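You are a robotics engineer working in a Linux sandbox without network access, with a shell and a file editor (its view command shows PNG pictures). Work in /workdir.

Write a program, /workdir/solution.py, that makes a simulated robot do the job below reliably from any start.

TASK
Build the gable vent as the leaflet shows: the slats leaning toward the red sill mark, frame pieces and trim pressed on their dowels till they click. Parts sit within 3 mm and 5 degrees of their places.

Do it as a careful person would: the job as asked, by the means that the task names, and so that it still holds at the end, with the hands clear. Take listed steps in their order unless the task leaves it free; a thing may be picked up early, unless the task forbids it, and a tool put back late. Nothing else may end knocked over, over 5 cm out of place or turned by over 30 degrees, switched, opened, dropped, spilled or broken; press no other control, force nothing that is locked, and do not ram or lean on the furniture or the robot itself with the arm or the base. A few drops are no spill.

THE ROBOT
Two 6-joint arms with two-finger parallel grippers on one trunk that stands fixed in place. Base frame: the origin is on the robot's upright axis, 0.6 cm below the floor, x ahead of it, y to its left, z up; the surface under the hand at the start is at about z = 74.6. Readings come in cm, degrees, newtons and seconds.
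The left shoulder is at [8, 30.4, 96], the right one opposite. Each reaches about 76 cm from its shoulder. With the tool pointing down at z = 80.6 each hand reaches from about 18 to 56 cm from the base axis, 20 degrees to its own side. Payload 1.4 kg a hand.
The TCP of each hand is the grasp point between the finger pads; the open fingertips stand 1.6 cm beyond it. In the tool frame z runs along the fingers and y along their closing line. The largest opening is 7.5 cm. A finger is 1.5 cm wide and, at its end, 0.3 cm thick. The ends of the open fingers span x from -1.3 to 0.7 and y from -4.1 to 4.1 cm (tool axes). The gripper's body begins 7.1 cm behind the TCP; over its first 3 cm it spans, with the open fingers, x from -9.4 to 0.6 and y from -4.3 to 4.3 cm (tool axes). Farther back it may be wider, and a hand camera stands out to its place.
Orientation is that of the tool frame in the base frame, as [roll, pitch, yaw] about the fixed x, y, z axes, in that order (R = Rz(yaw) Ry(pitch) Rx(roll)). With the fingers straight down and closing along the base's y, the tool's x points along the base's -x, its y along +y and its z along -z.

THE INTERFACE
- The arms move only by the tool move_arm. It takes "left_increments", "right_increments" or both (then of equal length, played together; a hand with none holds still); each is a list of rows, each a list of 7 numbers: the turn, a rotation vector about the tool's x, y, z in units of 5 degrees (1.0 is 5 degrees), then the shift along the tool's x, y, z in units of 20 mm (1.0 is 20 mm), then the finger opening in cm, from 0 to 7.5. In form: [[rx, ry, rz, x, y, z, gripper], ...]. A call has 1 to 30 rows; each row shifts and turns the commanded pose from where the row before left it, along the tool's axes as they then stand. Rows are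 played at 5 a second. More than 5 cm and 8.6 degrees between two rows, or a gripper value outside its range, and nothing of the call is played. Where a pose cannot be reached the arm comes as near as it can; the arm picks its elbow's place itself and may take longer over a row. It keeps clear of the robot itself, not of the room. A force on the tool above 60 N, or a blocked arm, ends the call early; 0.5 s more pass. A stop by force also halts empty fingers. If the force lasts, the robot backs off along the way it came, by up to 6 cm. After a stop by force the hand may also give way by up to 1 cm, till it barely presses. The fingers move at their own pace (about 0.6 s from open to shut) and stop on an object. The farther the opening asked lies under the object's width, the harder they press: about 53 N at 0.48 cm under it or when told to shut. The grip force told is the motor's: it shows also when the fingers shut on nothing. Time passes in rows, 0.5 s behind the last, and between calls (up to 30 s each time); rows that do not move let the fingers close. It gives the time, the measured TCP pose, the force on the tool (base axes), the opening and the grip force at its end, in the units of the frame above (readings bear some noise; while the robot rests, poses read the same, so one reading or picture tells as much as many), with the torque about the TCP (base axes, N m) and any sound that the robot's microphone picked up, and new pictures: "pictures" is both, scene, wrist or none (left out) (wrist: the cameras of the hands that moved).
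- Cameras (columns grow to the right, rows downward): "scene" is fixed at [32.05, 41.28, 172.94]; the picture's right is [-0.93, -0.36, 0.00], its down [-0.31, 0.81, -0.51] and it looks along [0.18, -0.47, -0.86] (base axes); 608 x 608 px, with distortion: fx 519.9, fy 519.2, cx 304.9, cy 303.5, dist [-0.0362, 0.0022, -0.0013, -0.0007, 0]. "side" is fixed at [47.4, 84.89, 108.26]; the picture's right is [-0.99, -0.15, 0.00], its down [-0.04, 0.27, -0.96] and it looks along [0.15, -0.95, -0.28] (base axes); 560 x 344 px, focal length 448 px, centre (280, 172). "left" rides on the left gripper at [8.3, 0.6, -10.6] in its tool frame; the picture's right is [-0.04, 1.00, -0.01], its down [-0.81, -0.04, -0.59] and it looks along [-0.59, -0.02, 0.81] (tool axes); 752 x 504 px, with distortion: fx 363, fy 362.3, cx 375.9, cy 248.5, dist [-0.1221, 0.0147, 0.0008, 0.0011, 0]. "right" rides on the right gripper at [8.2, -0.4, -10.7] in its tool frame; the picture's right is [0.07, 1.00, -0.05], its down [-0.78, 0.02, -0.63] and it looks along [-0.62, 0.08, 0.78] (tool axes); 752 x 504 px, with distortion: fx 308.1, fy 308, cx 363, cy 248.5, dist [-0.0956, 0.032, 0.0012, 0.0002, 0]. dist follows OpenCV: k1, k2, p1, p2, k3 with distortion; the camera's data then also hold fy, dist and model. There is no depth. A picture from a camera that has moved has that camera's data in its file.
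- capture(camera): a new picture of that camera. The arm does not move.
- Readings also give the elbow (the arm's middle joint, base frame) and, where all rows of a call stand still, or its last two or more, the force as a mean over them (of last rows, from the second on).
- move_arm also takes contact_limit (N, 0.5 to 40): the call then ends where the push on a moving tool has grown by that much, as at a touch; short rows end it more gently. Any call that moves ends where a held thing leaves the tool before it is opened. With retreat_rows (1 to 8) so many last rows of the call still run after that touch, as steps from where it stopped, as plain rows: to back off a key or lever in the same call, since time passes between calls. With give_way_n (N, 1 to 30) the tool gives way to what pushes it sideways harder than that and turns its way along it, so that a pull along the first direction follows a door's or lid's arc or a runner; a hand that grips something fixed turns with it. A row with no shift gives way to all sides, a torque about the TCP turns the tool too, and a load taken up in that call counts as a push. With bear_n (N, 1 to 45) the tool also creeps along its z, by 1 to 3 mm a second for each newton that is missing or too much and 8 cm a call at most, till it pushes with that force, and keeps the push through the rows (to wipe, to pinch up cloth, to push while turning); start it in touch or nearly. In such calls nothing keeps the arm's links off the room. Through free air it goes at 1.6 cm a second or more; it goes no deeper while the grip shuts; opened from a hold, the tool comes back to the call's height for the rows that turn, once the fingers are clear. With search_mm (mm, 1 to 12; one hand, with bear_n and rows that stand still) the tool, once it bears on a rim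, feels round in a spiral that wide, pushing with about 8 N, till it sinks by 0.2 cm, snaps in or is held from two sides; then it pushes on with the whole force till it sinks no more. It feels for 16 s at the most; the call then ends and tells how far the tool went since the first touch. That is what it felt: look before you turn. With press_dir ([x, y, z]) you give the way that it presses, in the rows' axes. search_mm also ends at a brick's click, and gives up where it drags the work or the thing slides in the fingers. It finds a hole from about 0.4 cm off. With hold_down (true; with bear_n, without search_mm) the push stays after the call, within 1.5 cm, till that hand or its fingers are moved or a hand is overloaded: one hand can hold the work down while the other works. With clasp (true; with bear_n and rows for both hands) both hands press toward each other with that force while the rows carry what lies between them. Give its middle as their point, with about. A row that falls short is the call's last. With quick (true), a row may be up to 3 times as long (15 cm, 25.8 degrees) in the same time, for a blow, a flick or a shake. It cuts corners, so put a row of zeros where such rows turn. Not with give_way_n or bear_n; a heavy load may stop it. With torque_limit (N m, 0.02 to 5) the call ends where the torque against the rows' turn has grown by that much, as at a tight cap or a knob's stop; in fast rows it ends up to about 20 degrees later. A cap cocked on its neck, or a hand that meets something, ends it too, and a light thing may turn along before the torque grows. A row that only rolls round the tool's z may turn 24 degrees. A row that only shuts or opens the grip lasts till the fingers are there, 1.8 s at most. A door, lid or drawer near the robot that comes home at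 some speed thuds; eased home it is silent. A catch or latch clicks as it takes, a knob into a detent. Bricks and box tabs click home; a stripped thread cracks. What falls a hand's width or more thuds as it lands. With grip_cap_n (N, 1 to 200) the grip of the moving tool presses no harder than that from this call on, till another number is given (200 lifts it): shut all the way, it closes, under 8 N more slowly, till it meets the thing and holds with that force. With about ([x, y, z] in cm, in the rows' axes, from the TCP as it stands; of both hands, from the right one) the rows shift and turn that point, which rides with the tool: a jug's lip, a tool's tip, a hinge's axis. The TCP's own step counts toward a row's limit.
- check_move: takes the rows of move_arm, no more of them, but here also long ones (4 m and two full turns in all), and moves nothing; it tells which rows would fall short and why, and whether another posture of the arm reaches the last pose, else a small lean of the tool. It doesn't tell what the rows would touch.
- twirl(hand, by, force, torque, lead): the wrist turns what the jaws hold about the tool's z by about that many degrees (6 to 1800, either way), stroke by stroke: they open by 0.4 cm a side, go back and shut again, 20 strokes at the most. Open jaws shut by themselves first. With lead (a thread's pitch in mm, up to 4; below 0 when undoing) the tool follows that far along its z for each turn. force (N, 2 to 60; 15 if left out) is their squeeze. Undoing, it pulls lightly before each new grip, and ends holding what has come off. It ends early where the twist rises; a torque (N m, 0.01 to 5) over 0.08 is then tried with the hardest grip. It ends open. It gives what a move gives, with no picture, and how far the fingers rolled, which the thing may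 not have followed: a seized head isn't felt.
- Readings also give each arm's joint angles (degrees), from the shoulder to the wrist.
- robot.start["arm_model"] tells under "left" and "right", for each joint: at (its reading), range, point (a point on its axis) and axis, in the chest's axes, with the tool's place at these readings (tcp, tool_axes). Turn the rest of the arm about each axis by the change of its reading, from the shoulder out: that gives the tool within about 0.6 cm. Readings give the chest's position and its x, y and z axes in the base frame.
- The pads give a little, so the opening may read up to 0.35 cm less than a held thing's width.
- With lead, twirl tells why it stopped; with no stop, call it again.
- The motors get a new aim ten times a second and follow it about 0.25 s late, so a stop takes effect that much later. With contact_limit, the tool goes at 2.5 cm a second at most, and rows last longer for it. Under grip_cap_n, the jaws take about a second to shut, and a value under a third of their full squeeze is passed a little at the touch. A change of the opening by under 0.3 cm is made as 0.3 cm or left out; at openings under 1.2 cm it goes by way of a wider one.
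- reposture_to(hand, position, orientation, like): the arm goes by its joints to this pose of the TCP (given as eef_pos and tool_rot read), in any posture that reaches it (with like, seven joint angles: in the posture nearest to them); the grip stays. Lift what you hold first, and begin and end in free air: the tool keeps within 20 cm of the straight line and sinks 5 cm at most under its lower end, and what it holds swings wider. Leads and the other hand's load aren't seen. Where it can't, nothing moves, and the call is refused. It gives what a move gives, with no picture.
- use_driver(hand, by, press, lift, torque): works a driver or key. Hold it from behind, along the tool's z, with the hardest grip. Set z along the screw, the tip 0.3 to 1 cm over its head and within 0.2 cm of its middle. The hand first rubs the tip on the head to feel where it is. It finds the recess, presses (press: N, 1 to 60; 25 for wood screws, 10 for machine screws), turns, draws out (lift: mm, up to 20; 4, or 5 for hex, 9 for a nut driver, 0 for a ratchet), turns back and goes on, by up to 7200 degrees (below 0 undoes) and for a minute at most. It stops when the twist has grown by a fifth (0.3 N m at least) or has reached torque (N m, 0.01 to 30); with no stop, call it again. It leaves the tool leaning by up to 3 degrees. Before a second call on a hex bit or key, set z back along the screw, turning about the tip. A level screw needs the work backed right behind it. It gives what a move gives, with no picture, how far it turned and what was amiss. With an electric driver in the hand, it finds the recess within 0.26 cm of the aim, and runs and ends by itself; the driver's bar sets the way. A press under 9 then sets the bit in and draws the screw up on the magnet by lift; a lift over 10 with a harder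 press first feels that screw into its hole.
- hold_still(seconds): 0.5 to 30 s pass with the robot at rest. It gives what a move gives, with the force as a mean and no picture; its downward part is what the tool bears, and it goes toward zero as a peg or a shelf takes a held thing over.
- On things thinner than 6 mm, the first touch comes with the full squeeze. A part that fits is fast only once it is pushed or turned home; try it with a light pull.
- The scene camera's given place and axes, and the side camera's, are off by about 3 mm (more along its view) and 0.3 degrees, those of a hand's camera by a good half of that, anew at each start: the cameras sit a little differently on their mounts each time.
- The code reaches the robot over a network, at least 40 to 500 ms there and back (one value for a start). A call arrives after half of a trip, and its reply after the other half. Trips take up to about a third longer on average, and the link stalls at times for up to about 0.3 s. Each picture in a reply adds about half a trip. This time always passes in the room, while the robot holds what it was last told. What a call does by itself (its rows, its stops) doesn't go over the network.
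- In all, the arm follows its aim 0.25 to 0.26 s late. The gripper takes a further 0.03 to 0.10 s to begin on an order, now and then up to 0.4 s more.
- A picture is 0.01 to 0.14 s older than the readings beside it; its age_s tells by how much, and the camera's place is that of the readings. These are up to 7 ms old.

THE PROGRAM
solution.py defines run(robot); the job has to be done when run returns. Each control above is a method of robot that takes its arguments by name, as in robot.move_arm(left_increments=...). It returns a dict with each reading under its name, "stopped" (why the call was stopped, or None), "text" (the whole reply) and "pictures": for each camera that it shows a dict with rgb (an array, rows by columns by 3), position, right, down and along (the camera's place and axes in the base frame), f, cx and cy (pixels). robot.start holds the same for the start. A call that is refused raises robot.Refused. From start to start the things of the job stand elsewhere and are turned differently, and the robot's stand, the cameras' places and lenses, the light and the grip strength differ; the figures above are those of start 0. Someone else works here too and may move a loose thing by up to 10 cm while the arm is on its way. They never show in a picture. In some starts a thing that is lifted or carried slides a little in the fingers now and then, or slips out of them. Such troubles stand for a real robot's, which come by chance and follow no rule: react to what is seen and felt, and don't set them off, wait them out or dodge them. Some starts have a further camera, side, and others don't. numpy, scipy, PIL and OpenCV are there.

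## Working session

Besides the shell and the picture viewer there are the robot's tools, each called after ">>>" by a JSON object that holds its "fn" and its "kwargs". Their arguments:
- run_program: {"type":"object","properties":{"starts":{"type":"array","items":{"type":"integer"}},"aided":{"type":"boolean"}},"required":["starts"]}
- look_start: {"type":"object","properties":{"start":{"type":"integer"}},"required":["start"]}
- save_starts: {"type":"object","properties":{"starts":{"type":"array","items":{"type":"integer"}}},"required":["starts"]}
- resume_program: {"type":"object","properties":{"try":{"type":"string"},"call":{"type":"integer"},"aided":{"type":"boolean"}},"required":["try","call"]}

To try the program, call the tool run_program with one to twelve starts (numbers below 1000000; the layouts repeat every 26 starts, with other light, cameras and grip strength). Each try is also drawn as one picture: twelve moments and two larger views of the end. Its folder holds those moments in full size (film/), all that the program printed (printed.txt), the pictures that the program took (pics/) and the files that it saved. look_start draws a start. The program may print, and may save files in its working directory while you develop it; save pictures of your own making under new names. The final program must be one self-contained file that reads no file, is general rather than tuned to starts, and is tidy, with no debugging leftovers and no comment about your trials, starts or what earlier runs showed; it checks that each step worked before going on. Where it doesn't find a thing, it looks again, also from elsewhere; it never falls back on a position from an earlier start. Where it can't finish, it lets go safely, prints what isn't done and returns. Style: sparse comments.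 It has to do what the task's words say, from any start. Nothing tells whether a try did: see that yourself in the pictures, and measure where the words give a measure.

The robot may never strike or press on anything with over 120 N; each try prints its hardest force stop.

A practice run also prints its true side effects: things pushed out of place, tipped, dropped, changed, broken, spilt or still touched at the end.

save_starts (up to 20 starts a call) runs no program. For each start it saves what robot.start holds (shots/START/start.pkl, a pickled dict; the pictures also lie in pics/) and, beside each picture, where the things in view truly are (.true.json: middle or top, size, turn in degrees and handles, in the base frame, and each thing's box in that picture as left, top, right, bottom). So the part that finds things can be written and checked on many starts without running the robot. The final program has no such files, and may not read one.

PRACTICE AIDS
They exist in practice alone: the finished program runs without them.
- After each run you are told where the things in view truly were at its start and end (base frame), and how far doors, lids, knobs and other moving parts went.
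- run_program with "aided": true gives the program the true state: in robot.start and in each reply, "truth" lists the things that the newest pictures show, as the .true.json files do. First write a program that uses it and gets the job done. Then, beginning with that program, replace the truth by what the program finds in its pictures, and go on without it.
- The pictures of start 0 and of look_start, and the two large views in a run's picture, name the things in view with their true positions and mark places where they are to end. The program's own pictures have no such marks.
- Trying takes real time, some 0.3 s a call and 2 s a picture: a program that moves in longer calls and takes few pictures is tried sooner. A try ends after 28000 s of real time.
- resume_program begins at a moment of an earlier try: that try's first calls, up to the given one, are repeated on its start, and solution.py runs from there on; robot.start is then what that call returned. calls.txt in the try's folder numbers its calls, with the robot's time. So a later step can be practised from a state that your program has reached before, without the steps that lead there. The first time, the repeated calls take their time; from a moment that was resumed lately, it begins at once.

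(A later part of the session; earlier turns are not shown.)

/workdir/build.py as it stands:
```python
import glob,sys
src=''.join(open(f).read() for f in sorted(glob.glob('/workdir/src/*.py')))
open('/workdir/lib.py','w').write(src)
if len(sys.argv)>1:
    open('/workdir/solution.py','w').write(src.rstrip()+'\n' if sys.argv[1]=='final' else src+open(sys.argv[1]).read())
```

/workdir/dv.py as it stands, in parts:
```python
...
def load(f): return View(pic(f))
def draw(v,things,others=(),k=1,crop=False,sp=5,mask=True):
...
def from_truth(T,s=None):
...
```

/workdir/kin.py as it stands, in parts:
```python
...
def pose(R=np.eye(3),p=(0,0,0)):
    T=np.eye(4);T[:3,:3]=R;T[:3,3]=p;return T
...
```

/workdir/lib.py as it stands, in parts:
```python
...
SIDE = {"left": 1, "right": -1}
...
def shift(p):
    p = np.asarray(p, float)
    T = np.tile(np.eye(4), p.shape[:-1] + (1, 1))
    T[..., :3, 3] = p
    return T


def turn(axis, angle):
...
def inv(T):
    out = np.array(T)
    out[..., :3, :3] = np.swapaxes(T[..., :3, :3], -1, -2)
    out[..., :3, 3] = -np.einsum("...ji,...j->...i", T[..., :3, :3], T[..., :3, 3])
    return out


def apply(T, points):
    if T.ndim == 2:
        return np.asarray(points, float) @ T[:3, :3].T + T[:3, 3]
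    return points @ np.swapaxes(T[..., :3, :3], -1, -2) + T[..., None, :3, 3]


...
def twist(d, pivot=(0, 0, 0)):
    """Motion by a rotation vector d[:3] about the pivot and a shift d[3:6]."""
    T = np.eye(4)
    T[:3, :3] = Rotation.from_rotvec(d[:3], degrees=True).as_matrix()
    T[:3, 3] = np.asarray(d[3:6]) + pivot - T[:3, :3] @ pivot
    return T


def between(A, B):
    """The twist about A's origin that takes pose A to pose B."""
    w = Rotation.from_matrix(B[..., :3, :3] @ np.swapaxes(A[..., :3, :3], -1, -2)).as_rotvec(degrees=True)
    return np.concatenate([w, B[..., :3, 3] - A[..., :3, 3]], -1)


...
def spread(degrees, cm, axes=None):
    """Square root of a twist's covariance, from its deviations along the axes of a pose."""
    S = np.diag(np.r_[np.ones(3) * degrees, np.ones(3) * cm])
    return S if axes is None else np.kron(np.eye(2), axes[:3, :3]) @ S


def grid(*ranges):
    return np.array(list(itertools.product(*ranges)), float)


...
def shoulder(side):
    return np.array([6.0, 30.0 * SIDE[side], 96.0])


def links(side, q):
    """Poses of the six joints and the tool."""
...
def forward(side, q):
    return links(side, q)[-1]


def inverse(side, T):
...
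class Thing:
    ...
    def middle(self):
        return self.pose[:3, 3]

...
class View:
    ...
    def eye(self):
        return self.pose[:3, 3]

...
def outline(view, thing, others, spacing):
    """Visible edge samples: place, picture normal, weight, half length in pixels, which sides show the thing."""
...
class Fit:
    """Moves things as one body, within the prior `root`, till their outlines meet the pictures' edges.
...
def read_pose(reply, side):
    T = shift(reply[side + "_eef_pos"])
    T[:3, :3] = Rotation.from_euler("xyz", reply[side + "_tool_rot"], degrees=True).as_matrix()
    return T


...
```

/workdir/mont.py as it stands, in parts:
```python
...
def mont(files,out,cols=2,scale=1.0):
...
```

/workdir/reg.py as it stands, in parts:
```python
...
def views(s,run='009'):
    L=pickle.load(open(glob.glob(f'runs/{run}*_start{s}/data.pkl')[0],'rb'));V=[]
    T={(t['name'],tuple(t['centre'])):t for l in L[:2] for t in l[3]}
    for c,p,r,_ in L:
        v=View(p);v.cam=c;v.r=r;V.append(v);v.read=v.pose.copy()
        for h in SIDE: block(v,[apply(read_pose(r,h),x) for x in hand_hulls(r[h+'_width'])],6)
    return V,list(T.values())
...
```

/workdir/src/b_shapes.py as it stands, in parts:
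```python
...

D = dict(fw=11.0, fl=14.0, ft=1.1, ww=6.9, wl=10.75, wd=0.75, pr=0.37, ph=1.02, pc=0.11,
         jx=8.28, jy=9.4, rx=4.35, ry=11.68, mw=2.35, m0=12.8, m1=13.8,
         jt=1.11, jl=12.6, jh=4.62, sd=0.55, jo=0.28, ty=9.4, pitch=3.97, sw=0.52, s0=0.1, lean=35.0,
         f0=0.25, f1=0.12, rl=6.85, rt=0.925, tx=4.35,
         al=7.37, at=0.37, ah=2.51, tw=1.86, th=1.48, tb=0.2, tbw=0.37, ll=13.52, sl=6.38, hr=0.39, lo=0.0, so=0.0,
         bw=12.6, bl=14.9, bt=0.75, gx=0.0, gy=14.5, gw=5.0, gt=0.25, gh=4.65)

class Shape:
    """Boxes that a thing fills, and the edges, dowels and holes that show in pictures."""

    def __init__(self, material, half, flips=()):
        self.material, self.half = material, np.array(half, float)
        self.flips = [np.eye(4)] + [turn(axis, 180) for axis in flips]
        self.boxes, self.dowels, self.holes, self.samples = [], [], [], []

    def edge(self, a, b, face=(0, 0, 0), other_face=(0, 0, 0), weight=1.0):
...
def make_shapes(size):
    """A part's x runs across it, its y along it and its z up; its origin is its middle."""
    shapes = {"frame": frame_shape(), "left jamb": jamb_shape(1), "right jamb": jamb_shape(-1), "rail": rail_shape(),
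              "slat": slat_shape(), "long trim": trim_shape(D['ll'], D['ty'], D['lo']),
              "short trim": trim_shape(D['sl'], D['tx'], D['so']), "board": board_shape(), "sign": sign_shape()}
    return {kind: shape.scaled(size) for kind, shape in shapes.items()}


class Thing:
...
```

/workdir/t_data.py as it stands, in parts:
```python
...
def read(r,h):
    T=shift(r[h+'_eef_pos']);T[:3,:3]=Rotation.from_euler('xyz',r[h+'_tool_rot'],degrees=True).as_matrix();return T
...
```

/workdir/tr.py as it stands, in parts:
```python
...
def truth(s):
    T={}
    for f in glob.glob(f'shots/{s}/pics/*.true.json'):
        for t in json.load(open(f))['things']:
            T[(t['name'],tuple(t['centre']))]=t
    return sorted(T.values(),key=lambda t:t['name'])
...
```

```bash
cd /workdir && cat dv.py tr.py reg.py ba.py t_data.py mont.py
```

```text
import os;os.environ['OPENBLAS_NUM_THREADS']='1'
import json,pickle,glob,time
from lib import *
from mont import mont
np.set_printoptions(precision=2,suppress=True,linewidth=170)
def pic(f):
    c=json.load(open(f+'.json'));c['rgb']=cv2.imread(f+'.png')[...,::-1].copy();return c
def load(f): return View(pic(f))
def draw(v,things,others=(),k=1,crop=False,sp=5,mask=True):
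    im=v.rgb[...,::-1].copy()
    if mask: im[v.blocked>0]=im[v.blocked>0]//2+np.uint8([70,0,0])
    im=cv2.resize(im,None,fx=k,fy=k,interpolation=cv2.INTER_CUBIC);al=[]
    for i,t in enumerate(things):
        uv=(v.project(outline(v,t,[o for o in (*things,*others) if o is not t],sp/k)[0])+.5)*k-.5;al+=list(uv)
        col={'left jamb':(255,0,0),'right jamb':(0,0,255),'rail':(255,0,255),'slat':(0,255,0),'frame':(255,255,0),'board':(0,255,255),'sign':(0,255,255)}.get(t.kind,(255,100,0))
        for p in uv: cv2.circle(im,tuple(np.rint(p*16).astype(int)),12,col,-1,cv2.LINE_AA,4)
    if crop and al:
        a=np.maximum(np.min(al,0)-20,0).astype(int);b=(np.max(al,0)+20).astype(int);im=im[a[1]:b[1],a[0]:b[0]]
    return im
NAMES={'screened back frame':'frame','cedar slat':'slat','frame rail':'rail','slat board':'board','jamb board':'board'}
def from_truth(T,s=None):
    if s is None: s=[t for t in T if t['name'][:3]=='scr'][0]['size'][1]/28
    S=make_shapes(s);out=[]
    for t in T:
        k=NAMES.get(t['name'],t['name'])
        if k not in S: continue
        P=shift(t['centre'])@turn('z',t['yaw']+(90 if k in('rail','slat','short trim') else 0))
        if t['tilt']<45:
            if k in('frame','rail','left jamb','right jamb'): P=P@shift((0,0,-.51*s))
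            if k=='board': P=P@shift((0,0,-1.95*s))
        th=Thing(k,S[k],P);th.tilt=t['tilt'];out.append(th)
    return out,s
import json,glob,pickle,numpy as np
def truth(s):
    T={}
    for f in glob.glob(f'shots/{s}/pics/*.true.json'):
        for t in json.load(open(f))['things']:
            T[(t['name'],tuple(t['centre']))]=t
    return sorted(T.values(),key=lambda t:t['name'])
if __name__=='__main__':
  for s in range(32):
    T=truth(s); st=pickle.load(open(f'shots/{s}/start.pkl','rb'))
    o=f"{s} n={len(T)} cam={np.round(st['pictures']['scene']['position']).astype(int)} {'S' if 'side' in st['pictures'] else ''}"
    for t in T:
        if t['name'].startswith('scre'): o+=f" FR {t['centre']} y{t['yaw']:.0f} {t['size']}"
    for t in T:
        if 'jamb' in t['name'] and 'board' not in t['name'] or 'rail' in t['name']: o+=f" |{t['name'][0]} {t['centre'][0]:.0f},{t['centre'][1]:.0f} y{t['yaw']:.0f}"+(f" T{t['tilt']}" if t['tilt'] else '')
    print(o)
from dv import *
def views(s,run='009'):
    L=pickle.load(open(glob.glob(f'runs/{run}*_start{s}/data.pkl')[0],'rb'));V=[]
    T={(t['name'],tuple(t['centre'])):t for l in L[:2] for t in l[3]}
    for c,p,r,_ in L:
        v=View(p);v.cam=c;v.r=r;V.append(v);v.read=v.pose.copy()
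        for h in SIDE: block(v,[apply(read_pose(r,h),x) for x in hand_hulls(r[h+'_width'])],6)
    return V,list(T.values())
if __name__=='__main__':
  out={}
  for s in range(12):
    V,T=views(s);W,sc=from_truth(T);good=[t for t in W if t.tilt==0];V=[v for v in V if v.cam in SIDE]
    for v in V:
        f=max((Fit([v],good,[],spread(a,.5),v.eye+v.pose[:3,2]*13,draws=8000,rounds=4) for a in (1.5,2.5,3.5)),key=lambda f:f.quality);v.pose=inv(f.motion)@v.pose;v.q=f.quality
    print(s,' '.join(f'{v.q:.2f}' for v in V))
    out[s]=([(v.pose,v.q) for v in V],sc)
    if s==1: mont([draw(v,good) for v in V[2:4]+V[8:10]],'v/m.png')
  pickle.dump(out,open('reg.pkl','wb'))
from reg import *
import lib
R=pickle.load(open('reg.pkl','rb'));S={}
for s in range(12):
    V,T=views(s);W,sc=from_truth(T);V=[v for v in V if v.cam in SIDE]
    for v,(p,q) in zip(V,R[s][0]): v.pose=p
    W=[t for t in W if t.tilt==0]
    if s==0:
        for f in sorted(glob.glob('runs/004_start0/pics/*t.png'))[2:-1]:
            v=load(f[:-4]);v.blocked=[x for x in V[:12] if x.cam in f][1].blocked
            g=Fit([v],W,[],spread(2.5,.5),v.eye+v.pose[:3,2]*13,draws=8000);v.pose=inv(g.motion)@v.pose;V.append(v)
    for v in V: del v.smooth
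    for t in W: t.p0=t.pose
    S[s]=[V,W,sc]
    if s==7:break
keys=[k for k in D if k not in('fl','gx','gy','gw','gt','gh','lo','so')]
def pts(sh): return np.vstack([sh.points,(sh.dowels[:,None]+sh.dowel_rings.reshape(-1,3)).reshape(-1,3)[::-1]])
for it in range(7):
    base={k:pts(v) for k,v in make_shapes(1).items()};dP={k:np.zeros(base[k].shape+(len(keys),)) for k in base}
    for j,k in enumerate(keys):
        D[k]+=1e-6
        for n,v in make_shapes(1).items(): dP[n][...,j]=(pts(v)-base[n])/1e-6
        D[k]-=1e-6
    K=len(keys);HG=np.eye(K)/.3**2;bG=np.zeros(K);keep={};qs=[]
    for s,(V,W,sc) in S.items():
        n=K+1+6*len(V)+6*len(W);H=np.eye(n)*1e-2;b=np.zeros(n)
        for j,t in enumerate(W):
            o=K+1+6*len(V)+6*j;w=1/np.array([.1,.1,.3,.03,.03,.05])**2*(.02 if t.kind=='board' else 1)
            H[o:o+6,o:o+6]+=np.diag(w);b[o:o+6]+=w*between(t.pose,t.p0)
            for i,v in enumerate(V):
                e=Edges([v],[t],W,t.middle,spread(.1,.2),5,6 if it<3 else 4)
                if e.count<5: continue
                bl=[2.5,2,1.5,1,.8,.7,.7][it];m=e.match(np.zeros(e.count),bl);tot=m.sum(1);aim=(m*e.offset).sum(1)/(tot+1e-9);w=e.weight*tot/(tot+.15)
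                qs.append((e.score(0*aim,1),e.count))
                J=np.c_[np.einsum('na,nak->nk',e.slope@t.pose[:3,:3],dP[t.kind][e.index])*sc,((e.points-t.middle)*e.slope).sum(1)/sc,-np.radians(np.cross(e.points-v.eye,e.slope)),-e.slope,e.jacobian]
                ix=np.r_[:K+1,K+1+6*i:K+7+6*i,o:o+6];H[np.ix_(ix,ix)]+=(J.T*w)@J;b[ix]+=(J.T*w)@aim
        A=np.linalg.solve(H[K:,K:],np.c_[H[K:,:K],b[K:]]);keep[s]=A
        HG+=H[:K,:K]-H[:K,K:]@A[:,:K];bG+=b[:K]-H[:K,K:]@A[:,K]
    d=np.linalg.solve(HG,bG)
    for k,x in zip(keys,d): D[k]+=x
    for s,(V,W,sc) in S.items():
        x=keep[s][:,K]-keep[s][:,:K]@d;S[s][2]=sc=sc+x[0];sh=make_shapes(sc);x=x[1:].reshape(-1,6)
        for v,y in zip(V+W,x): v.pose=twist(y,v.pose[:3,3])@v.pose
        for t in W: t.shape=sh[t.kind]
    q=np.sum(qs,0);print(it,q[0]/q[1],[round(v[2],4) for v in S.values()] if it==6 else '')
sd=np.sqrt(np.diag(np.linalg.inv(HG)))
print('  '.join(f'{k}={D[k]:.3f}({D[k]/.925:.2f})' for k,e in zip(keys,sd)))
pickle.dump({s:([(v.cam,v.r,v.read,v.pose) for v in V if hasattr(v,'r')],[(t.kind,t.pose) for t in W],sc) for s,(V,W,sc) in S.items()},open('ba.pkl','wb'))
V,W,_=S[0];mont([draw(V[16],W,k=2,mask=False)[:600,100:1450],draw(V[20],W,k=2,mask=False)[:450,:1350]],'v/m.png',1)
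import pickle
def read(r,h):
    T=shift(r[h+'_eef_pos']);T[:3,:3]=Rotation.from_euler('xyz',r[h+'_tool_rot'],degrees=True).as_matrix();return T
def plan_views(h,view,mount,points,n,seed=0):
    rng=np.random.default_rng(seed)
    N=6000
    T=shift(rng.uniform((25,-15,90),(60,55,112),(N,3))*[1,SIDE[h],1])@turn('z',rng.uniform(-150,150,N))@turn('y',rng.uniform(-45,25,N))@turn('x',rng.uniform(-40,40,N))@DOWN
    q=inverse(h,T);C=T@mount;ok=(slack(q)>5)&(C[:,0,3]>22);q,C=q[ok],C[ok]
    P=apply(inv(C),points);view.pose=np.eye(4);uv=view.project(P)
    vis=view.free(uv)&(uv[...,1]<view.project(np.array([0,0,1.6]))[1]+np.maximum(0,abs(uv[...,0]-376)-130)*.7)
    d=C[:,None,:3,3]-points;fac=unit(np.array([[-1,0,1.5],[0,1,1.5],[0,-1,1.5],[1,0,1.5]]))
    g=(vis/norm(d))[...,None]*np.maximum(unit(d)@fac.T,0)**2
    ch=[]
    for it in range(3*n):
        if len(ch)==n: ch.pop(0)
        have=g[ch].max(0) if ch else 0*g[0]
        ch.append(np.sqrt(np.maximum(g,have)).sum((1,2)).argmax())
    return q[sorted(ch,key=lambda k:q[k,5])]
def run(robot):
    r=robot.start;aim={h:read(r,h) for h in SIDE};log=[]
    def go(h,q):
        nonlocal r
        q0=inverse(h,aim[h])
        for n in range(1,200):
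            P=forward(h,np.linspace(q0,q,n+1));a,b=apart(P[:-1],P[1:])
            if a.max()<4.5 and b.max()<8: break
        S=inv(P[:-1])@P[1:];rows=np.c_[Rotation.from_matrix(S[:,:3,:3]).as_rotvec(degrees=True)/5,S[:,:3,3]/2,np.full(n,7.5)].tolist()+[[0]*6+[7.5]]
        for i in range(0,len(rows),30):
            r=robot.move_arm(**{h+'_increments':rows[i:i+30]})
            for k in r:
                if 'reach' in k or k=='stopped' and r[k]: print(k,r[k])
        aim[h]=P[-1]
    def cap(c):
        p=robot.capture(camera=c);log.append((c,p['pictures'][c],{k:v for k,v in r.items() if k not in('pictures','truth')},p['truth']))
    for c in r['pictures']: log.append((c,r['pictures'][c],{k:v for k,v in r.items() if k not in('pictures','truth')},r['truth']))
    park={h:np.array([SIDE[h]*20,-35,20,-45,0,0]) for h in SIDE}
    for h in SIDE: go(h,park[h])
    cap('scene')
    for h in SIDE:
        v=View(robot.start['pictures'][h]);mount=inv(read(robot.start,h))@v.pose
        for q in plan_views(h,v,mount,grid(range(26,72,5),np.arange(-6,54,5)*SIDE[h]-4,[77]),5):
            go(h,q);cap(h)
        go(h,park[h])
    if abs(robot.start['left_eef_pos'][0]-31.14)<.01:
        go('left',inverse('left',shift((38,12,99))@turn('z',-90)@turn('y',-55)@DOWN))
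        for az,p in [(0,(38,-6,81)),(90,(38,-8,81)),(-70,(40,-3,81))]:
            go('right',inverse('right',shift(p)@turn('z',az)@shift((0,0,4))@DOWN));cap('left')
    pickle.dump(log,open('data.pkl','wb'))
import sys,cv2,numpy as np,os
def mont(files,out,cols=2,scale=1.0):
    ims=[]
    for f in files:
        im=cv2.imread(f) if isinstance(f,str) else f.copy()
        im=cv2.resize(im,None,fx=scale,fy=scale,interpolation=cv2.INTER_AREA if scale<1 else cv2.INTER_CUBIC)
        if isinstance(f,str): cv2.putText(im,os.path.basename(f)[:-4],(4,14),0,.5,(0,255,255),1)
        ims.append(im)
    H=max(i.shape[0] for i in ims);W=max(i.shape[1] for i in ims);n=-(-len(ims)//cols)
    M=np.zeros((H*n,W*cols,3),np.uint8)
    for k,i in enumerate(ims): M[k//cols*H:k//cols*H+i.shape[0],k%cols*W:k%cols*W+i.shape[1]]=i
    cv2.imwrite(out,M)
if __name__=='__main__': mont(sys.argv[3:],'/workdir/v/m.png',int(sys.argv[1]),float(sys.argv[2]))
```

View /workdir/start0/pics/000_scene.png

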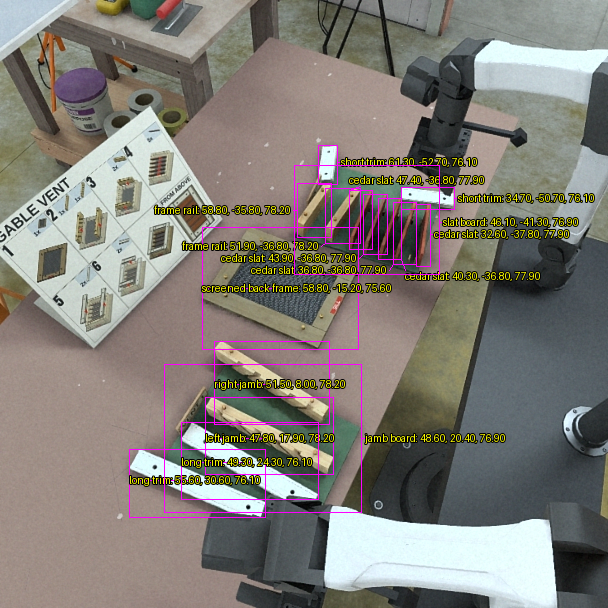

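View /workdir/v/m.png

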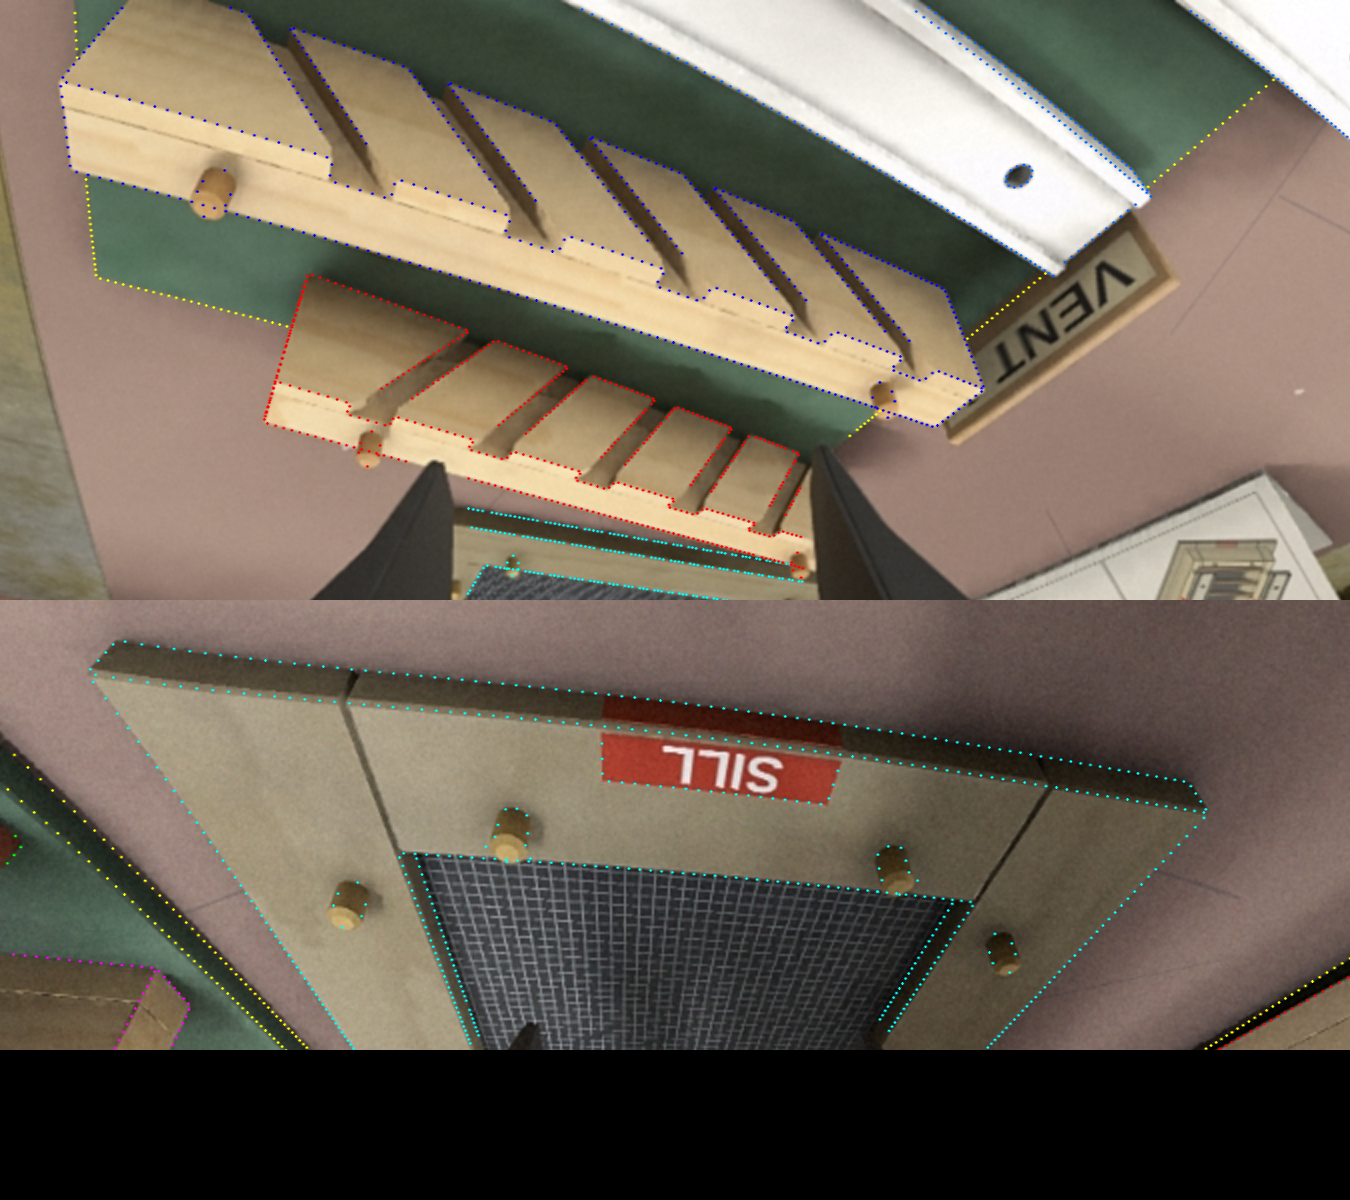

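```bash
cd /workdir && cat > em.py <<'EOF'
from dv import *
B=pickle.load(open('ba.pkl','rb'))
data=[]
for s,(V,W,sc) in B.items():
    for h in SIDE:
        L=[(inverse(h,read_pose(r,h)),inv(read_pose(r,h))@rd,tp) for c,r,rd,tp in V if c==h]
        data.append((s,h,np.array([l[0] for l in L]),L[1][1],np.array([l[2] for l in L])))
def tau(h,q):
    Ls=links(h,q);com=[(1,(0,0,13),1.0),(2,(12,0,5),1.0),(3,(0,0,-3),.4),(4,(0,0,-2),.4),(5,(0,0,-7),.7)]
    out=np.zeros(q.shape)
    for j,ax in enumerate([2,1,1,1,0,2]):
        for k,p,m in com:
            if k>=j:
                P=(Ls[k]@np.r_[p,1])[...,:3]-Ls[j][...,:3,3]
                out[...,j]+=(np.cross(P,[0,0,-m*9.81])*Ls[j][...,:3,ax]).sum(-1)/100
    return out
def model(h,q,M,p):
    return twist(p[6:12],shoulder(h))@forward(h,q+p[:6]+p[18:24]*tau(h,q)+p[24:30]*(q-[0,20,0,-20,0,0])/100)@M@twist(p[12:18])
if __name__=='__main__':
  base=np.r_[[2]*6,[.01]*3,[.01]*3,[.15]*3,[.15]*3,[1e-3]*6,[1e-3]*6]
  for name,ch in [('offsets',{}),('+shift',{(9,12):3}),('+shift+rot',{(9,12):3,(6,9):2}),('+sag',{(18,24):1}),('shift+sag',{(9,12):3,(18,24):1}),('gain',{(24,30):2}),('gain+shift',{(24,30):2,(9,12):3}),('mount',{(12,18):2}),('mount+shift',{(12,18):2,(9,12):3})]:
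    sd=base.copy()
    for (a,b),v in ch.items(): sd[a:b]=v
    R=[];P=[];ev=0
    for s,h,q,M,C in data:
        q,C=q[1:],C[1:]
        A=shift((0,0,25))
        f=lambda u:np.r_[(between(model(h,q,M,u*sd)@A,C@A)/np.r_[[.2]*3,[.1]*3]).ravel(),u]
        o=least_squares(f,np.zeros(len(sd)));R.append(between(model(h,q,M,o.x*sd)@A,C@A));P.append(o.x*sd)
        ev+=o.cost+.5*np.linalg.slogdet(o.jac.T@o.jac)[1]
    R=np.vstack(R);print(name,round(ev),np.sqrt((R**2).mean(0)))
    if name in('shift+sag','+shift'): print(np.array(P)[:,np.r_[0:6,9:12,19:23]])
EOF
python3 em.py
```

```text
offsets 1099 [0.27 0.29 0.16 0.2  0.2  0.16]
+shift 806 [0.26 0.23 0.16 0.08 0.09 0.09]
[[ 0.28 -0.14 -0.36 -2.96 -0.54  3.34 -1.46  0.28 -0.26  0.    0.    0.    0.  ]
 [-0.48 -0.9   0.59  1.12  1.94 -0.72  0.65 -0.33 -0.6   0.    0.    0.   -0.  ]
 [ 0.15 -0.17 -1.11  0.09  0.22 -2.11 -0.48 -0.2  -0.52  0.    0.    0.    0.  ]
 [ 0.32 -0.39 -0.08  0.67 -1.17 -2.78  0.18 -0.04 -0.43  0.    0.    0.   -0.  ]
 [-0.66 -0.13 -1.95  0.69  2.66 -2.46 -0.73 -0.56 -0.61  0.    0.    0.   -0.  ]
 [-0.1  -0.29  0.05  1.66  0.51  3.97  0.69  0.16 -0.48  0.   -0.    0.   -0.  ]
 [-0.17 -0.71  0.72 -1.45  1.82  1.62 -0.37 -0.42 -0.13  0.    0.    0.    0.  ]
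 [-0.25 -0.7   0.31 -0.65  0.43 -0.51 -0.12  0.03 -0.18  0.    0.    0.    0.  ]
 [-0.73 -0.64  0.56 -2.81 -1.24 -2.71 -0.82  0.67  0.32  0.   -0.   -0.    0.  ]
 [-0.7  -0.59 -0.01  1.7   2.54 -0.81  0.63 -0.47 -0.87 -0.    0.    0.   -0.  ]
 [-0.43  0.3  -1.48  4.7   1.9  -1.58  1.19 -0.32 -0.99  0.    0.    0.    0.  ]
 [-0.23 -0.25 -0.75 -0.46  0.78  1.24 -0.44  0.02 -0.73  0.    0.    0.    0.  ]
 [ 0.77 -0.63 -1.33  3.23 -1.06  1.79  0.59 -0.11 -1.12  0.    0.    0.   -0.  ]
 [ 0.12 -0.61  0.37 -2.92  0.52  0.37 -1.03 -0.32 -0.25  0.   -0.   -0.   -0.  ]
 [ 0.41 -0.07 -0.28  2.7  -1.14 -5.59  1.03 -0.24 -0.5   0.    0.    0.   -0.  ]
 [ 0.54 -0.3   0.64  0.6  -1.75 -0.48  0.45  0.17 -0.1   0.    0.    0.   -0.  ]]
+shift+rot 778 [0.14 0.17 0.16 0.07 0.08 0.06]
+sag 1035 [0.27 0.25 0.16 0.16 0.19 0.1 ]
shift+sag 833 [0.25 0.17 0.15 0.07 0.07 0.06]
[[ 0.39 -0.48 -1.44 -3.55 -0.57  3.24 -1.47  0.19 -0.04  0.03  0.3   0.67  0.39]
 [-0.76 -1.25 -0.08  0.1   1.91 -0.42  0.73 -0.12 -0.12  0.02  0.37  0.9   0.09]
 [ 0.1  -1.18 -0.62 -0.53  0.2  -2.02 -0.37 -0.21 -0.27  0.08  0.08  0.58  0.49]
 [ 0.22 -1.26 -0.61  0.26 -1.19 -2.69  0.31  0.03 -0.32  0.05  0.24  0.56  0.25]
 [-0.83 -1.43 -0.66 -0.26  2.7  -2.29 -0.57 -0.48 -0.26  0.09  0.    0.5   0.18]
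 [ 0.09 -1.11  0.9   1.72  0.44  3.77  0.83  0.07 -0.67  0.06 -0.13  0.23 -0.42]
 [-0.06 -1.36  0.43 -1.07  1.88  1.52 -0.34 -0.52 -0.28  0.04  0.    0.41  1.44]
 [-0.23 -1.36  0.55 -0.51  0.42 -0.53 -0.03  0.01 -0.27  0.05 -0.03  0.15  0.55]
 [-0.66 -1.49 -1.55 -2.03 -1.24 -2.8  -0.77  0.6  -0.13  0.05  0.34 -0.87  0.51]
 [-0.92 -0.47 -1.51  1.37  2.55 -0.62  0.62 -0.27 -0.73 -0.02  0.36  0.24 -0.37]
 [-0.43 -0.6   0.18  4.7   1.99 -1.57  1.24 -0.36 -1.    0.07 -0.32  0.71  2.11]
 [-0.21 -1.68  0.15 -0.71  0.73  1.24 -0.33  0.03 -0.7   0.1  -0.07  0.66  1.29]
 [ 0.67 -2.09 -0.65  2.72 -1.05  1.89  0.66 -0.06 -0.95  0.13 -0.    0.1  -0.16]
 [ 0.35 -1.51  0.98 -2.83  0.4   0.12 -0.86 -0.43 -0.46  0.07 -0.07  0.01 -0.67]
 [ 0.1  -0.61 -0.75  1.41 -1.13 -5.21  1.15 -0.13  0.14  0.05  0.38  0.75 -0.09]
 [ 0.43 -0.85  0.06  0.46 -1.7  -0.37  0.49  0.25 -0.1   0.04  0.17 -0.01 -0.56]]
gain 919 [0.27 0.26 0.21 0.1  0.09 0.09]
gain+shift 849 [0.23 0.16 0.12 0.06 0.06 0.06]
mount 1205 [0.26 0.29 0.17 0.2  0.19 0.15]
mount+shift 931 [0.25 0.21 0.16 0.07 0.08 0.08]
```

```bash
cd /workdir && cat > em2.py <<'EOF'
from em import *
def feats(h,q,M):
    Ls=links(h,q);T=Ls[-1];C=T@M@shift((0,0,25));p=C[:,:3,3];tcp=T[:,:3,3];n=len(q)
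    rot=lambda a,c:np.c_[a+0*p,np.radians(np.cross(a,p-c))]
    sh=lambda a:np.c_[0*p,a+0*p]
    ax=[Ls[j][:,:3,a] for j,a in enumerate([2,1,1,1,0,2])]
    J=[rot(ax[j],Ls[j][:,:3,3]) for j in range(6)];t=tau(h,q)
    F={}
    for j in range(6):
        F[f'off{j}']=[J[j]];F[f'tcp{j}']=[rot(ax[j],tcp)]
        if j: F[f'sag{j}']=[J[j]*t[:,j,None]];F[f'play{j}']=[J[j]*np.tanh(t[:,j,None]/.1)]
        F[f'gain{j}']=[J[j]*(q[:,j,None]-q[0,j])/100]
    del F['sag5'],F['play5']
    F['shift']=[sh(X),sh(Y)];F['shiftz']=[sh(Z)]
    F['brot']=[rot(a,shoulder(h)) for a in (X,Y)]
    F['brottcp']=[rot(a,tcp) for a in (X,Y,Z)]
    F['trottcp']=[rot(T[:,:3,k],tcp) for k in range(2)]
    F['mrot']=[rot(T[:,:3,k],(T@M)[:,:3,3]) for k in range(3)]
    F['msh']=[sh(T[:,:3,k]) for k in range(3)]
    for j in range(5):
        F[f'lrot{j}']=[rot(Ls[j][:,:3,k],Ls[j][:,:3,3]) for k in range(3) if k!=[2,1,1,1,0][j]]
        F[f'lsh{j}']=[sh(Ls[j][:,:3,k]) for k in range(3)]
    for j in range(6):
        Jt=np.radians(np.cross(ax[j][0],tcp[0]-Ls[j][0,:3,3]))
        F[f'offc{j}']=[J[j]-sh(Jt)]
    return {k:np.stack(v,-1)[1:].reshape(-1,len(v)) for k,v in F.items()}
FF=[feats(h,q,M) for s,h,q,M,C in data]
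YY=[between(forward(h,q)@M@shift((0,0,25)),C@shift((0,0,25)))[1:].ravel() for s,h,q,M,C in data]
keys=list(FF[0])
KK=[np.array([F[k]@F[k].T for k in keys]+[np.diag(np.tile([1,1,1,0,0,0.],5)),np.diag(np.tile([0,0,0,1,1,1.],5))]) for F in FF]
mk=[k for k in keys if k[:3] in('sag','pla') ]+['shiftz']
MM=[np.hstack([F[k] for k in mk]) for F in FF]
from scipy.optimize import minimize
def nll(x):
    global beta
    v=x**2;Ki=[np.linalg.inv(np.tensordot(v,K,1)+1e-6*np.eye(30)) for K in KK]
    beta=np.linalg.solve(sum(m.T@k@m for m,k in zip(MM,Ki))+np.eye(len(mk))*4,sum(m.T@k@y for m,k,y in zip(MM,Ki,YY)))
    c=0;g=0
    for K,k,m,y in zip(KK,Ki,MM,YY):
        r=y-m@beta;a=k@r;c+=.5*r@a-.5*np.linalg.slogdet(k)[1]
        g=g+.5*((k-np.outer(a,a))*K).sum((1,2))
    return c,g*2*x
o=minimize(nll,np.full(len(keys)+2,.3),jac=True,method='L-BFGS-B')
print(o.fun,' '.join(f'{k}={abs(v):.2f}' for k,v in zip(keys+['nr','np'],o.x) if abs(v)>.01));print(dict(zip(mk,beta.round(2).tolist())))
EOF
python3 em2.py
```

```text
Traceback (most recent call last):
  File "/workdir/em2.py", line 30, in <module>
    KK=[np.array([F[k]@F[k].T for k in keys]+[np.diag(np.tile([1,1,1,0,0,0.],5)),np.diag(np.tile([0,0,0,1,1,1.],5))]) for F in FF]
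        ~~~~~~~~^^^^^^^^^^^^^^^^^^^^^^^^^^^^^^^^^^^^^^^^^^^^^^^^^^^^^^^^^^^^^^^^^^^^^^^^^^^^^^^^^^^^^^^^^^^^^^^^^^^^^
ValueError: setting an array element with a sequence. The requested array has an inhomogeneous shape after 1 dimensions. The detected shape was (51,) + inhomogeneous part.
```

```bash
cd /workdir && sed -i 's/np.tile(\[1,1,1,0,0,0.\],5)/np.tile([1,1,1,0,0,0.],len(F["off0"])\/\/6)/; s/np.tile(\[0,0,0,1,1,1.\],5)/np.tile([0,0,0,1,1,1.],len(F["off0"])\/\/6)/; s/np.eye(30)/np.eye(K.shape[1])/' em2.py && python3 em2.py
```

```text
-458.14573333314394 tcp0=0.35 gain0=0.47 off1=0.24 tcp1=0.18 play1=0.24 tcp2=0.18 tcp3=0.18 play3=0.16 gain3=0.46 off4=0.26 play4=0.06 off5=3.04 tcp5=0.13 gain5=0.09 brot=0.67 mrot=0.10 msh=0.14 lrot0=0.03 lrot1=0.27 lrot2=0.07 lrot4=0.09 offc0=0.52 offc1=0.05 offc2=0.48 offc3=1.63 offc4=1.44 offc5=3.34 nr=0.12 np=0.06
{'sag1': 0.04, 'play1': 0.09, 'sag2': 0.08, 'play2': -0.34, 'sag3': 0.25, 'play3': 0.11, 'sag4': 0.34, 'play4': 0.17, 'shiftz': -0.27}
```

```bash
cd /workdir
cat > lay.py <<'EOF'
from dv import *
from tr import truth
def top(W,k=3.6,title=''):
    im=np.full((int(75*k),int(125*k),3),255,np.uint8)
    px=lambda p:np.rint(np.c_[(60-p[:,1])*k,(88-p[:,0])*k]).astype(np.int32)
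    for h in SIDE:
        for r in (48,61): cv2.circle(im,tuple(px(shoulder(h)[None])[0].tolist()),int(r*k),(200,200,200),1)
    for t in sorted(W,key=lambda t:t.middle[2]):
        col={'left jamb':(255,0,0),'right jamb':(0,0,255),'rail':(255,0,255),'slat':(0,60,160),'frame':(120,120,0),'board':(0,200,0)}.get(t.kind,(90,90,90))
        h=t.shape.half.copy()
        if getattr(t,'tilt',0)>45: h=h[[2,1,0]]
        cv2.polylines(im,[cv2.convexHull(px(apply(t.pose,grid((-1,1),(-1,1),(-1,1))*h)))],True,col,2 if getattr(t,'tilt',0) else 1)
        if t.kind in('frame','left jamb','right jamb'): cv2.circle(im,tuple(px(apply(t.pose,[[0,-h[1],0]]))[0].tolist()),4,(0,0,255),-1)
    cv2.putText(im,title,(4,16),0,.6,(0,0,0),1)
    return im
if __name__=='__main__':
    mont([top(from_truth(truth(s))[0],title=str(s)) for s in range(26)],'v/m.png',4)
    print({t['name'] for s in range(26) for t in truth(s)})
EOF
python3 lay.py
```

```text
{'left jamb', 'long trim', 'cedar slat', 'frame rail', 'screened back frame', 'slat board', 'jamb board', 'right jamb', 'short trim'}
```

View /workdir/v/m.png

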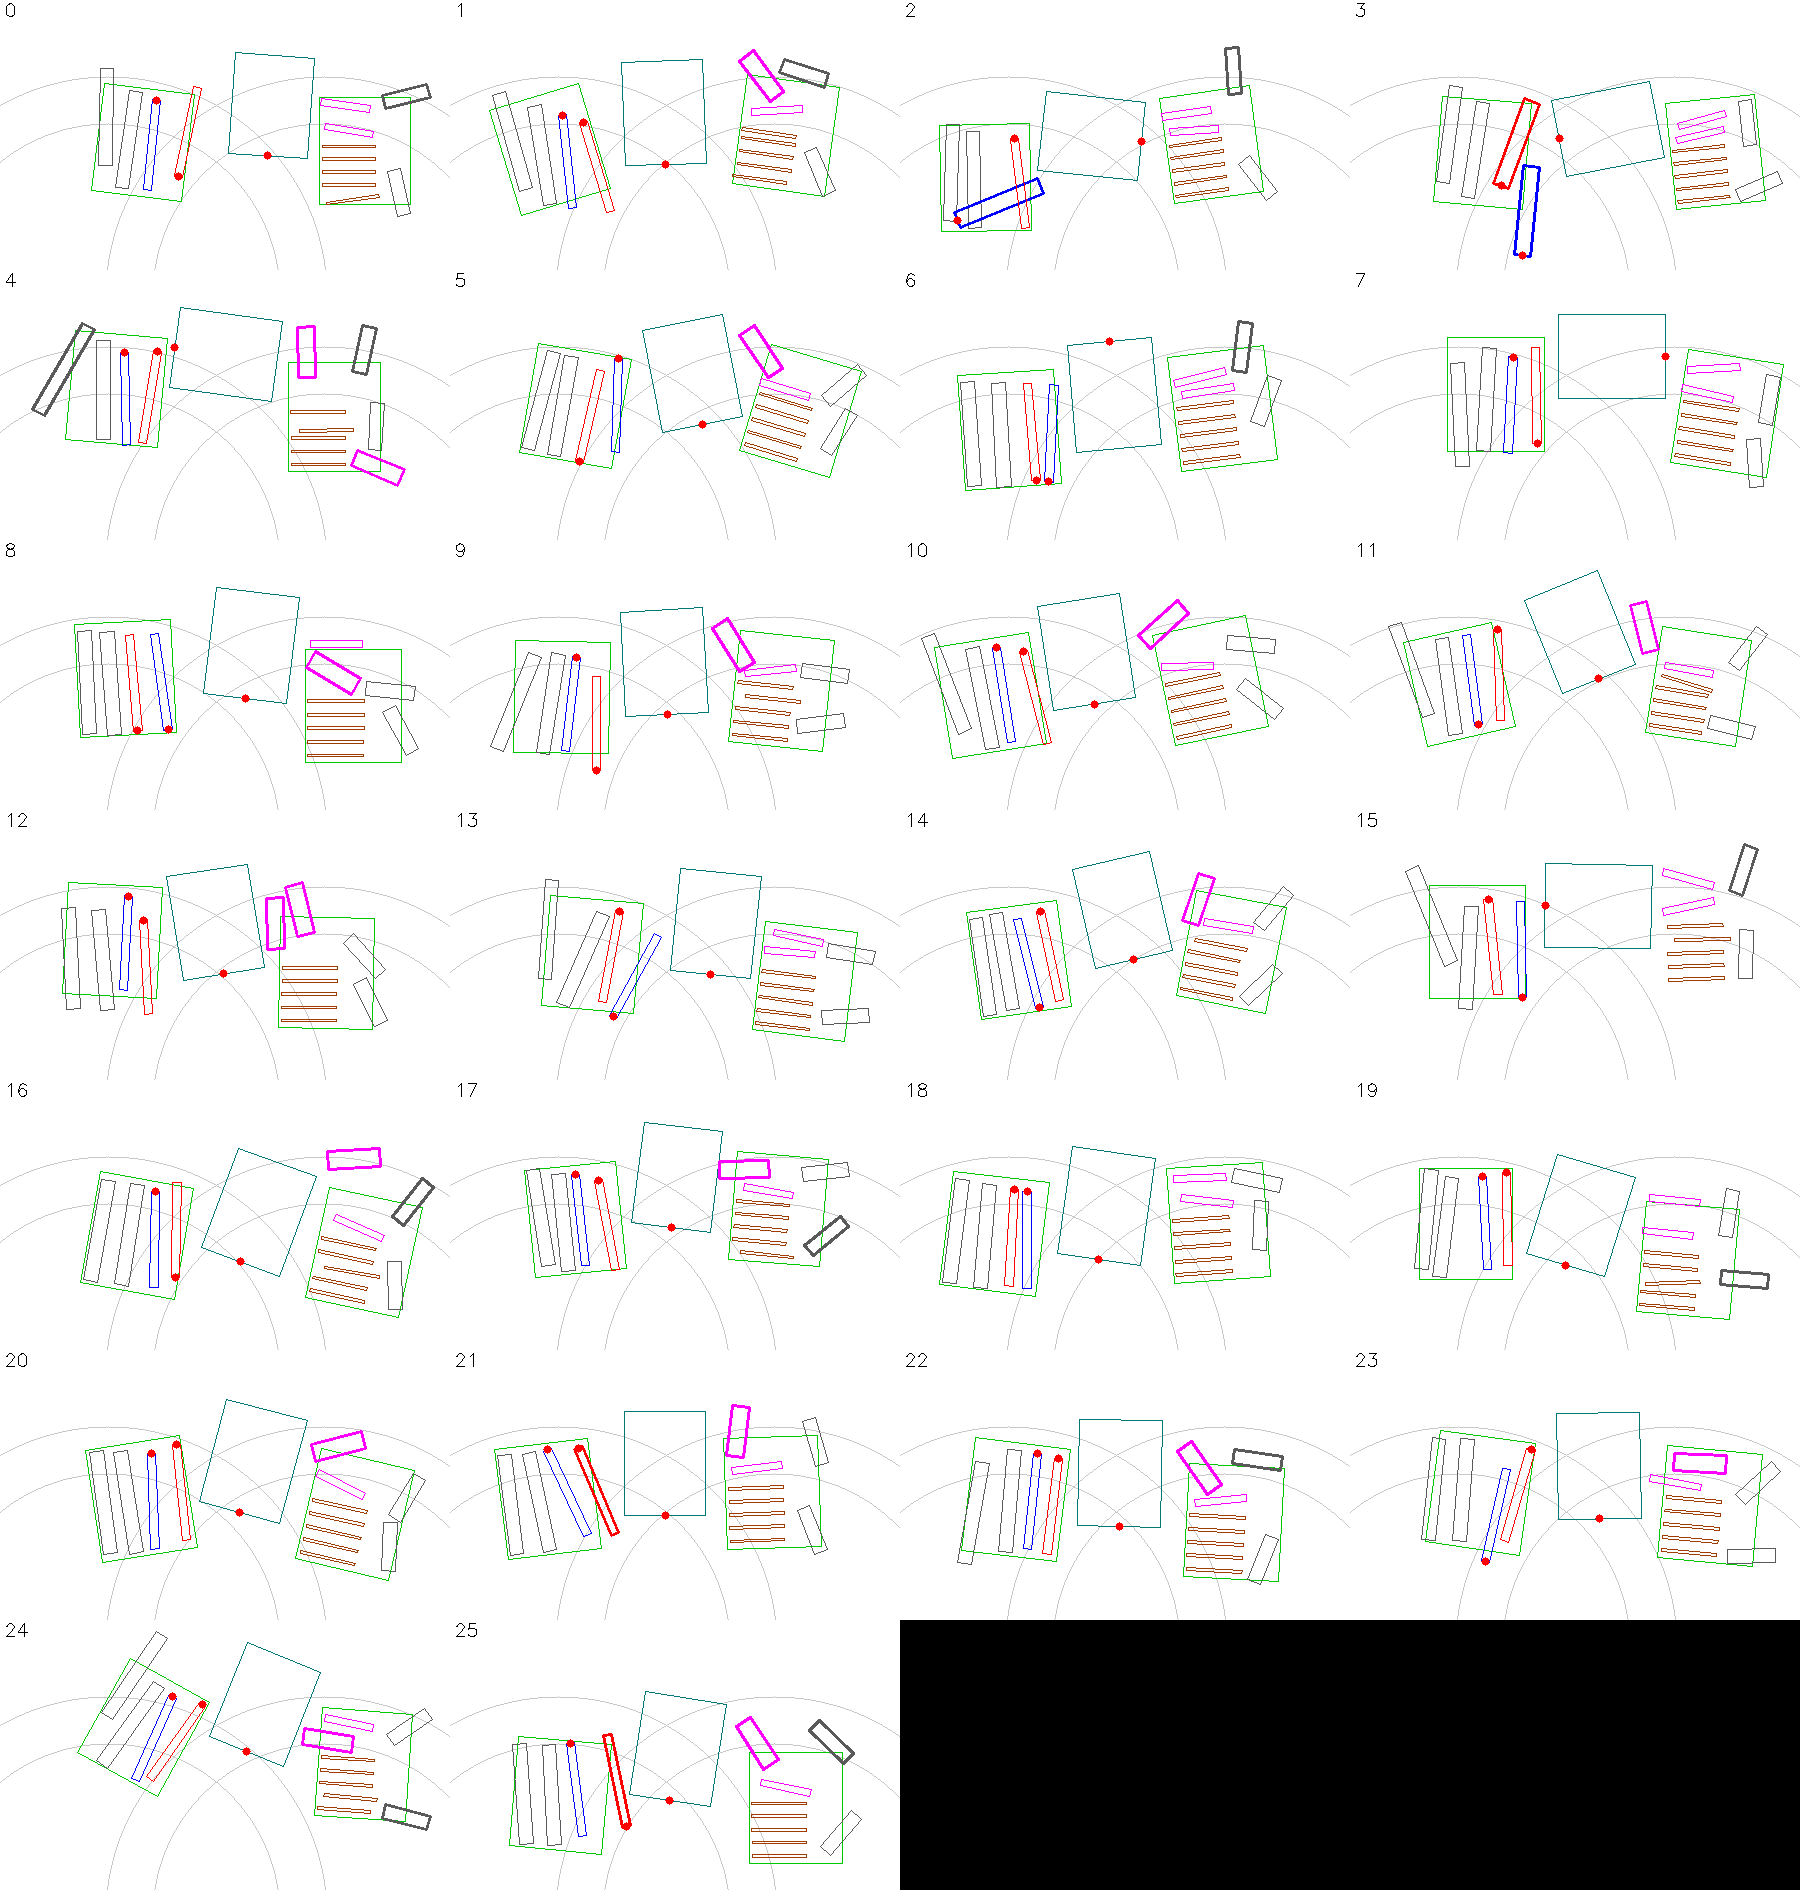

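```bash
cd /workdir && python3 - <<'EOF'
import re
s=open('src/b_shapes.py').read()
a=s.index('D = dict(');b=s.index('class Shape')
s=s[:a]+'''D = dict(fw=10.99, fl=14.0, ft=1.107, ww=6.95, wl=10.61, wd=0.82, pr=0.35, ph=1.0, pc=0.12,
         jx=8.32, jy=9.37, rx=4.21, ry=11.71, mw=2.335, m0=12.845, m1=13.81,
         jt=1.12, jl=12.625, jh=4.65, sd=0.58, jo=0.288, ty=9.37, pitch=4.024, sw=0.503, s0=0.0, lean=35.0,
         f0=0.178, f1=0.178, rl=6.854, rt=0.928, tx=4.21,
         al=7.36, at=0.36, ah=2.5, tw=1.86, th=1.45, tb=0.25, tbw=0.37, ll=13.56, sl=6.395, hr=0.384, lo=0.0, so=0.0,
         bw=12.61, bl=14.95, bt=0.747, gx=0.0, gy=14.7, gw=5.0, gt=0.25, gh=4.65)


'''+s[b:]
open('src/b_shapes.py','w').write(s)
EOF
python3 build.py && cat > sg.py <<'EOF'
from reg import *
B=pickle.load(open('ba.pkl','rb'));ims=[]
for s in range(6):
    V,T=views(s);V=[v for v in V if v.cam in SIDE];L,Wp,sc=B[s];S=make_shapes(sc)
    for v,l in zip(V,L): v.pose=l[3]
    W=[Thing(k,S[k],p) for k,p in Wp]
    for b in W:
        if b.kind!='board': continue
        if b.pose[0,1]<0: b.pose=b.pose@turn('z',180)
        g=Thing('sign',S['sign'],b.pose@shift(np.array((0,D['gy'],D['gh']/2))*sc))
        R=np.zeros((7,7));R[:6,:6]=spread(.1,(1,.4,.2),b.pose);R[6,6]=.001
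        f=Fit(V,[g],W,R[:6,:6]);g.pose=f.pose
        print(s,b.middle,(inv(b.pose)@f.pose)[:3,3]/sc,round(f.quality,2))
        if s in(0,2):
            for v in sorted(V,key=lambda v:-len(outline(v,g,W,5)[0]))[:2]: ims.append(draw(v,[g],W,k=2,crop=True)[:400,:450])
mont(ims,'v/m.png',4)
EOF
python3 sg.py
python3 - <<'EOF'
s=open('/workdir/em2.py').read()
s=s.replace("    return {k:np.stack","""    for j in range(6):
        F[f'white{j}']=[J[j]*(np.arange(n)==i)[:,None] for i in range(n)]
    F['brotc']=[rot(a,tcp[0]) for a in (X,Y)]
    F={k:v for k,v in F.items() if k[:4] in('offc','whit','shif','mrot','msh','play','gain') or k[:3]=='sag' or k in('brot','brotc')}
    return {k:np.stack""")
open('/workdir/em3.py','w').write(s)
EOF
python3 em3.py
```

```text
0 [ 46.09 -41.27  74.94] [-0.41 14.78  2.17] 0.67
0 [48.63 20.39 74.95] [-0.34 14.71  2.27] 0.58
1 [46.58 32.27 74.37] [-0.39 14.69  2.3 ] 0.59
1 [ 50.53 -33.13  74.34] [ 0.36 14.69  2.36] 0.54
2 [ 47.86 -26.44  75.28] [ 0.42 14.64  2.4 ] 0.65
2 [38.75 36.24 75.35] [-0.36 14.72  1.93] 0.66
3 [ 45.95 -41.24  74.4 ] [ 0.36 14.68  2.26] 0.67
3 [45.7  23.31 74.41] [ 0.41 14.69  2.34] 0.58
4 [ 47.27 -32.83  75.35] [ 0.44 14.71  2.34] 0.61
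4 [55.   27.78 75.41] [-0.39 14.67  2.28] 0.48
5 [50.3  25.32 75.02] [ 1.11 14.7   2.29] 0.67
5 [ 48.99 -37.19  75.04] [-0.32 14.67  2.41] 0.6Traceback (most recent call last):
  File "/workdir/em3.py", line 34, in <module>
    KK=[np.array([F[k]@F[k].T for k in keys]+[np.diag(np.tile([1,1,1,0,0,0.],len(F["off0"])//6)),np.diag(np.tile([0,0,0,1,1,1.],len(F["off0"])//6))]) for F in FF]
                                                                                 ~^^^^^^^^
KeyError: 'off0'
```

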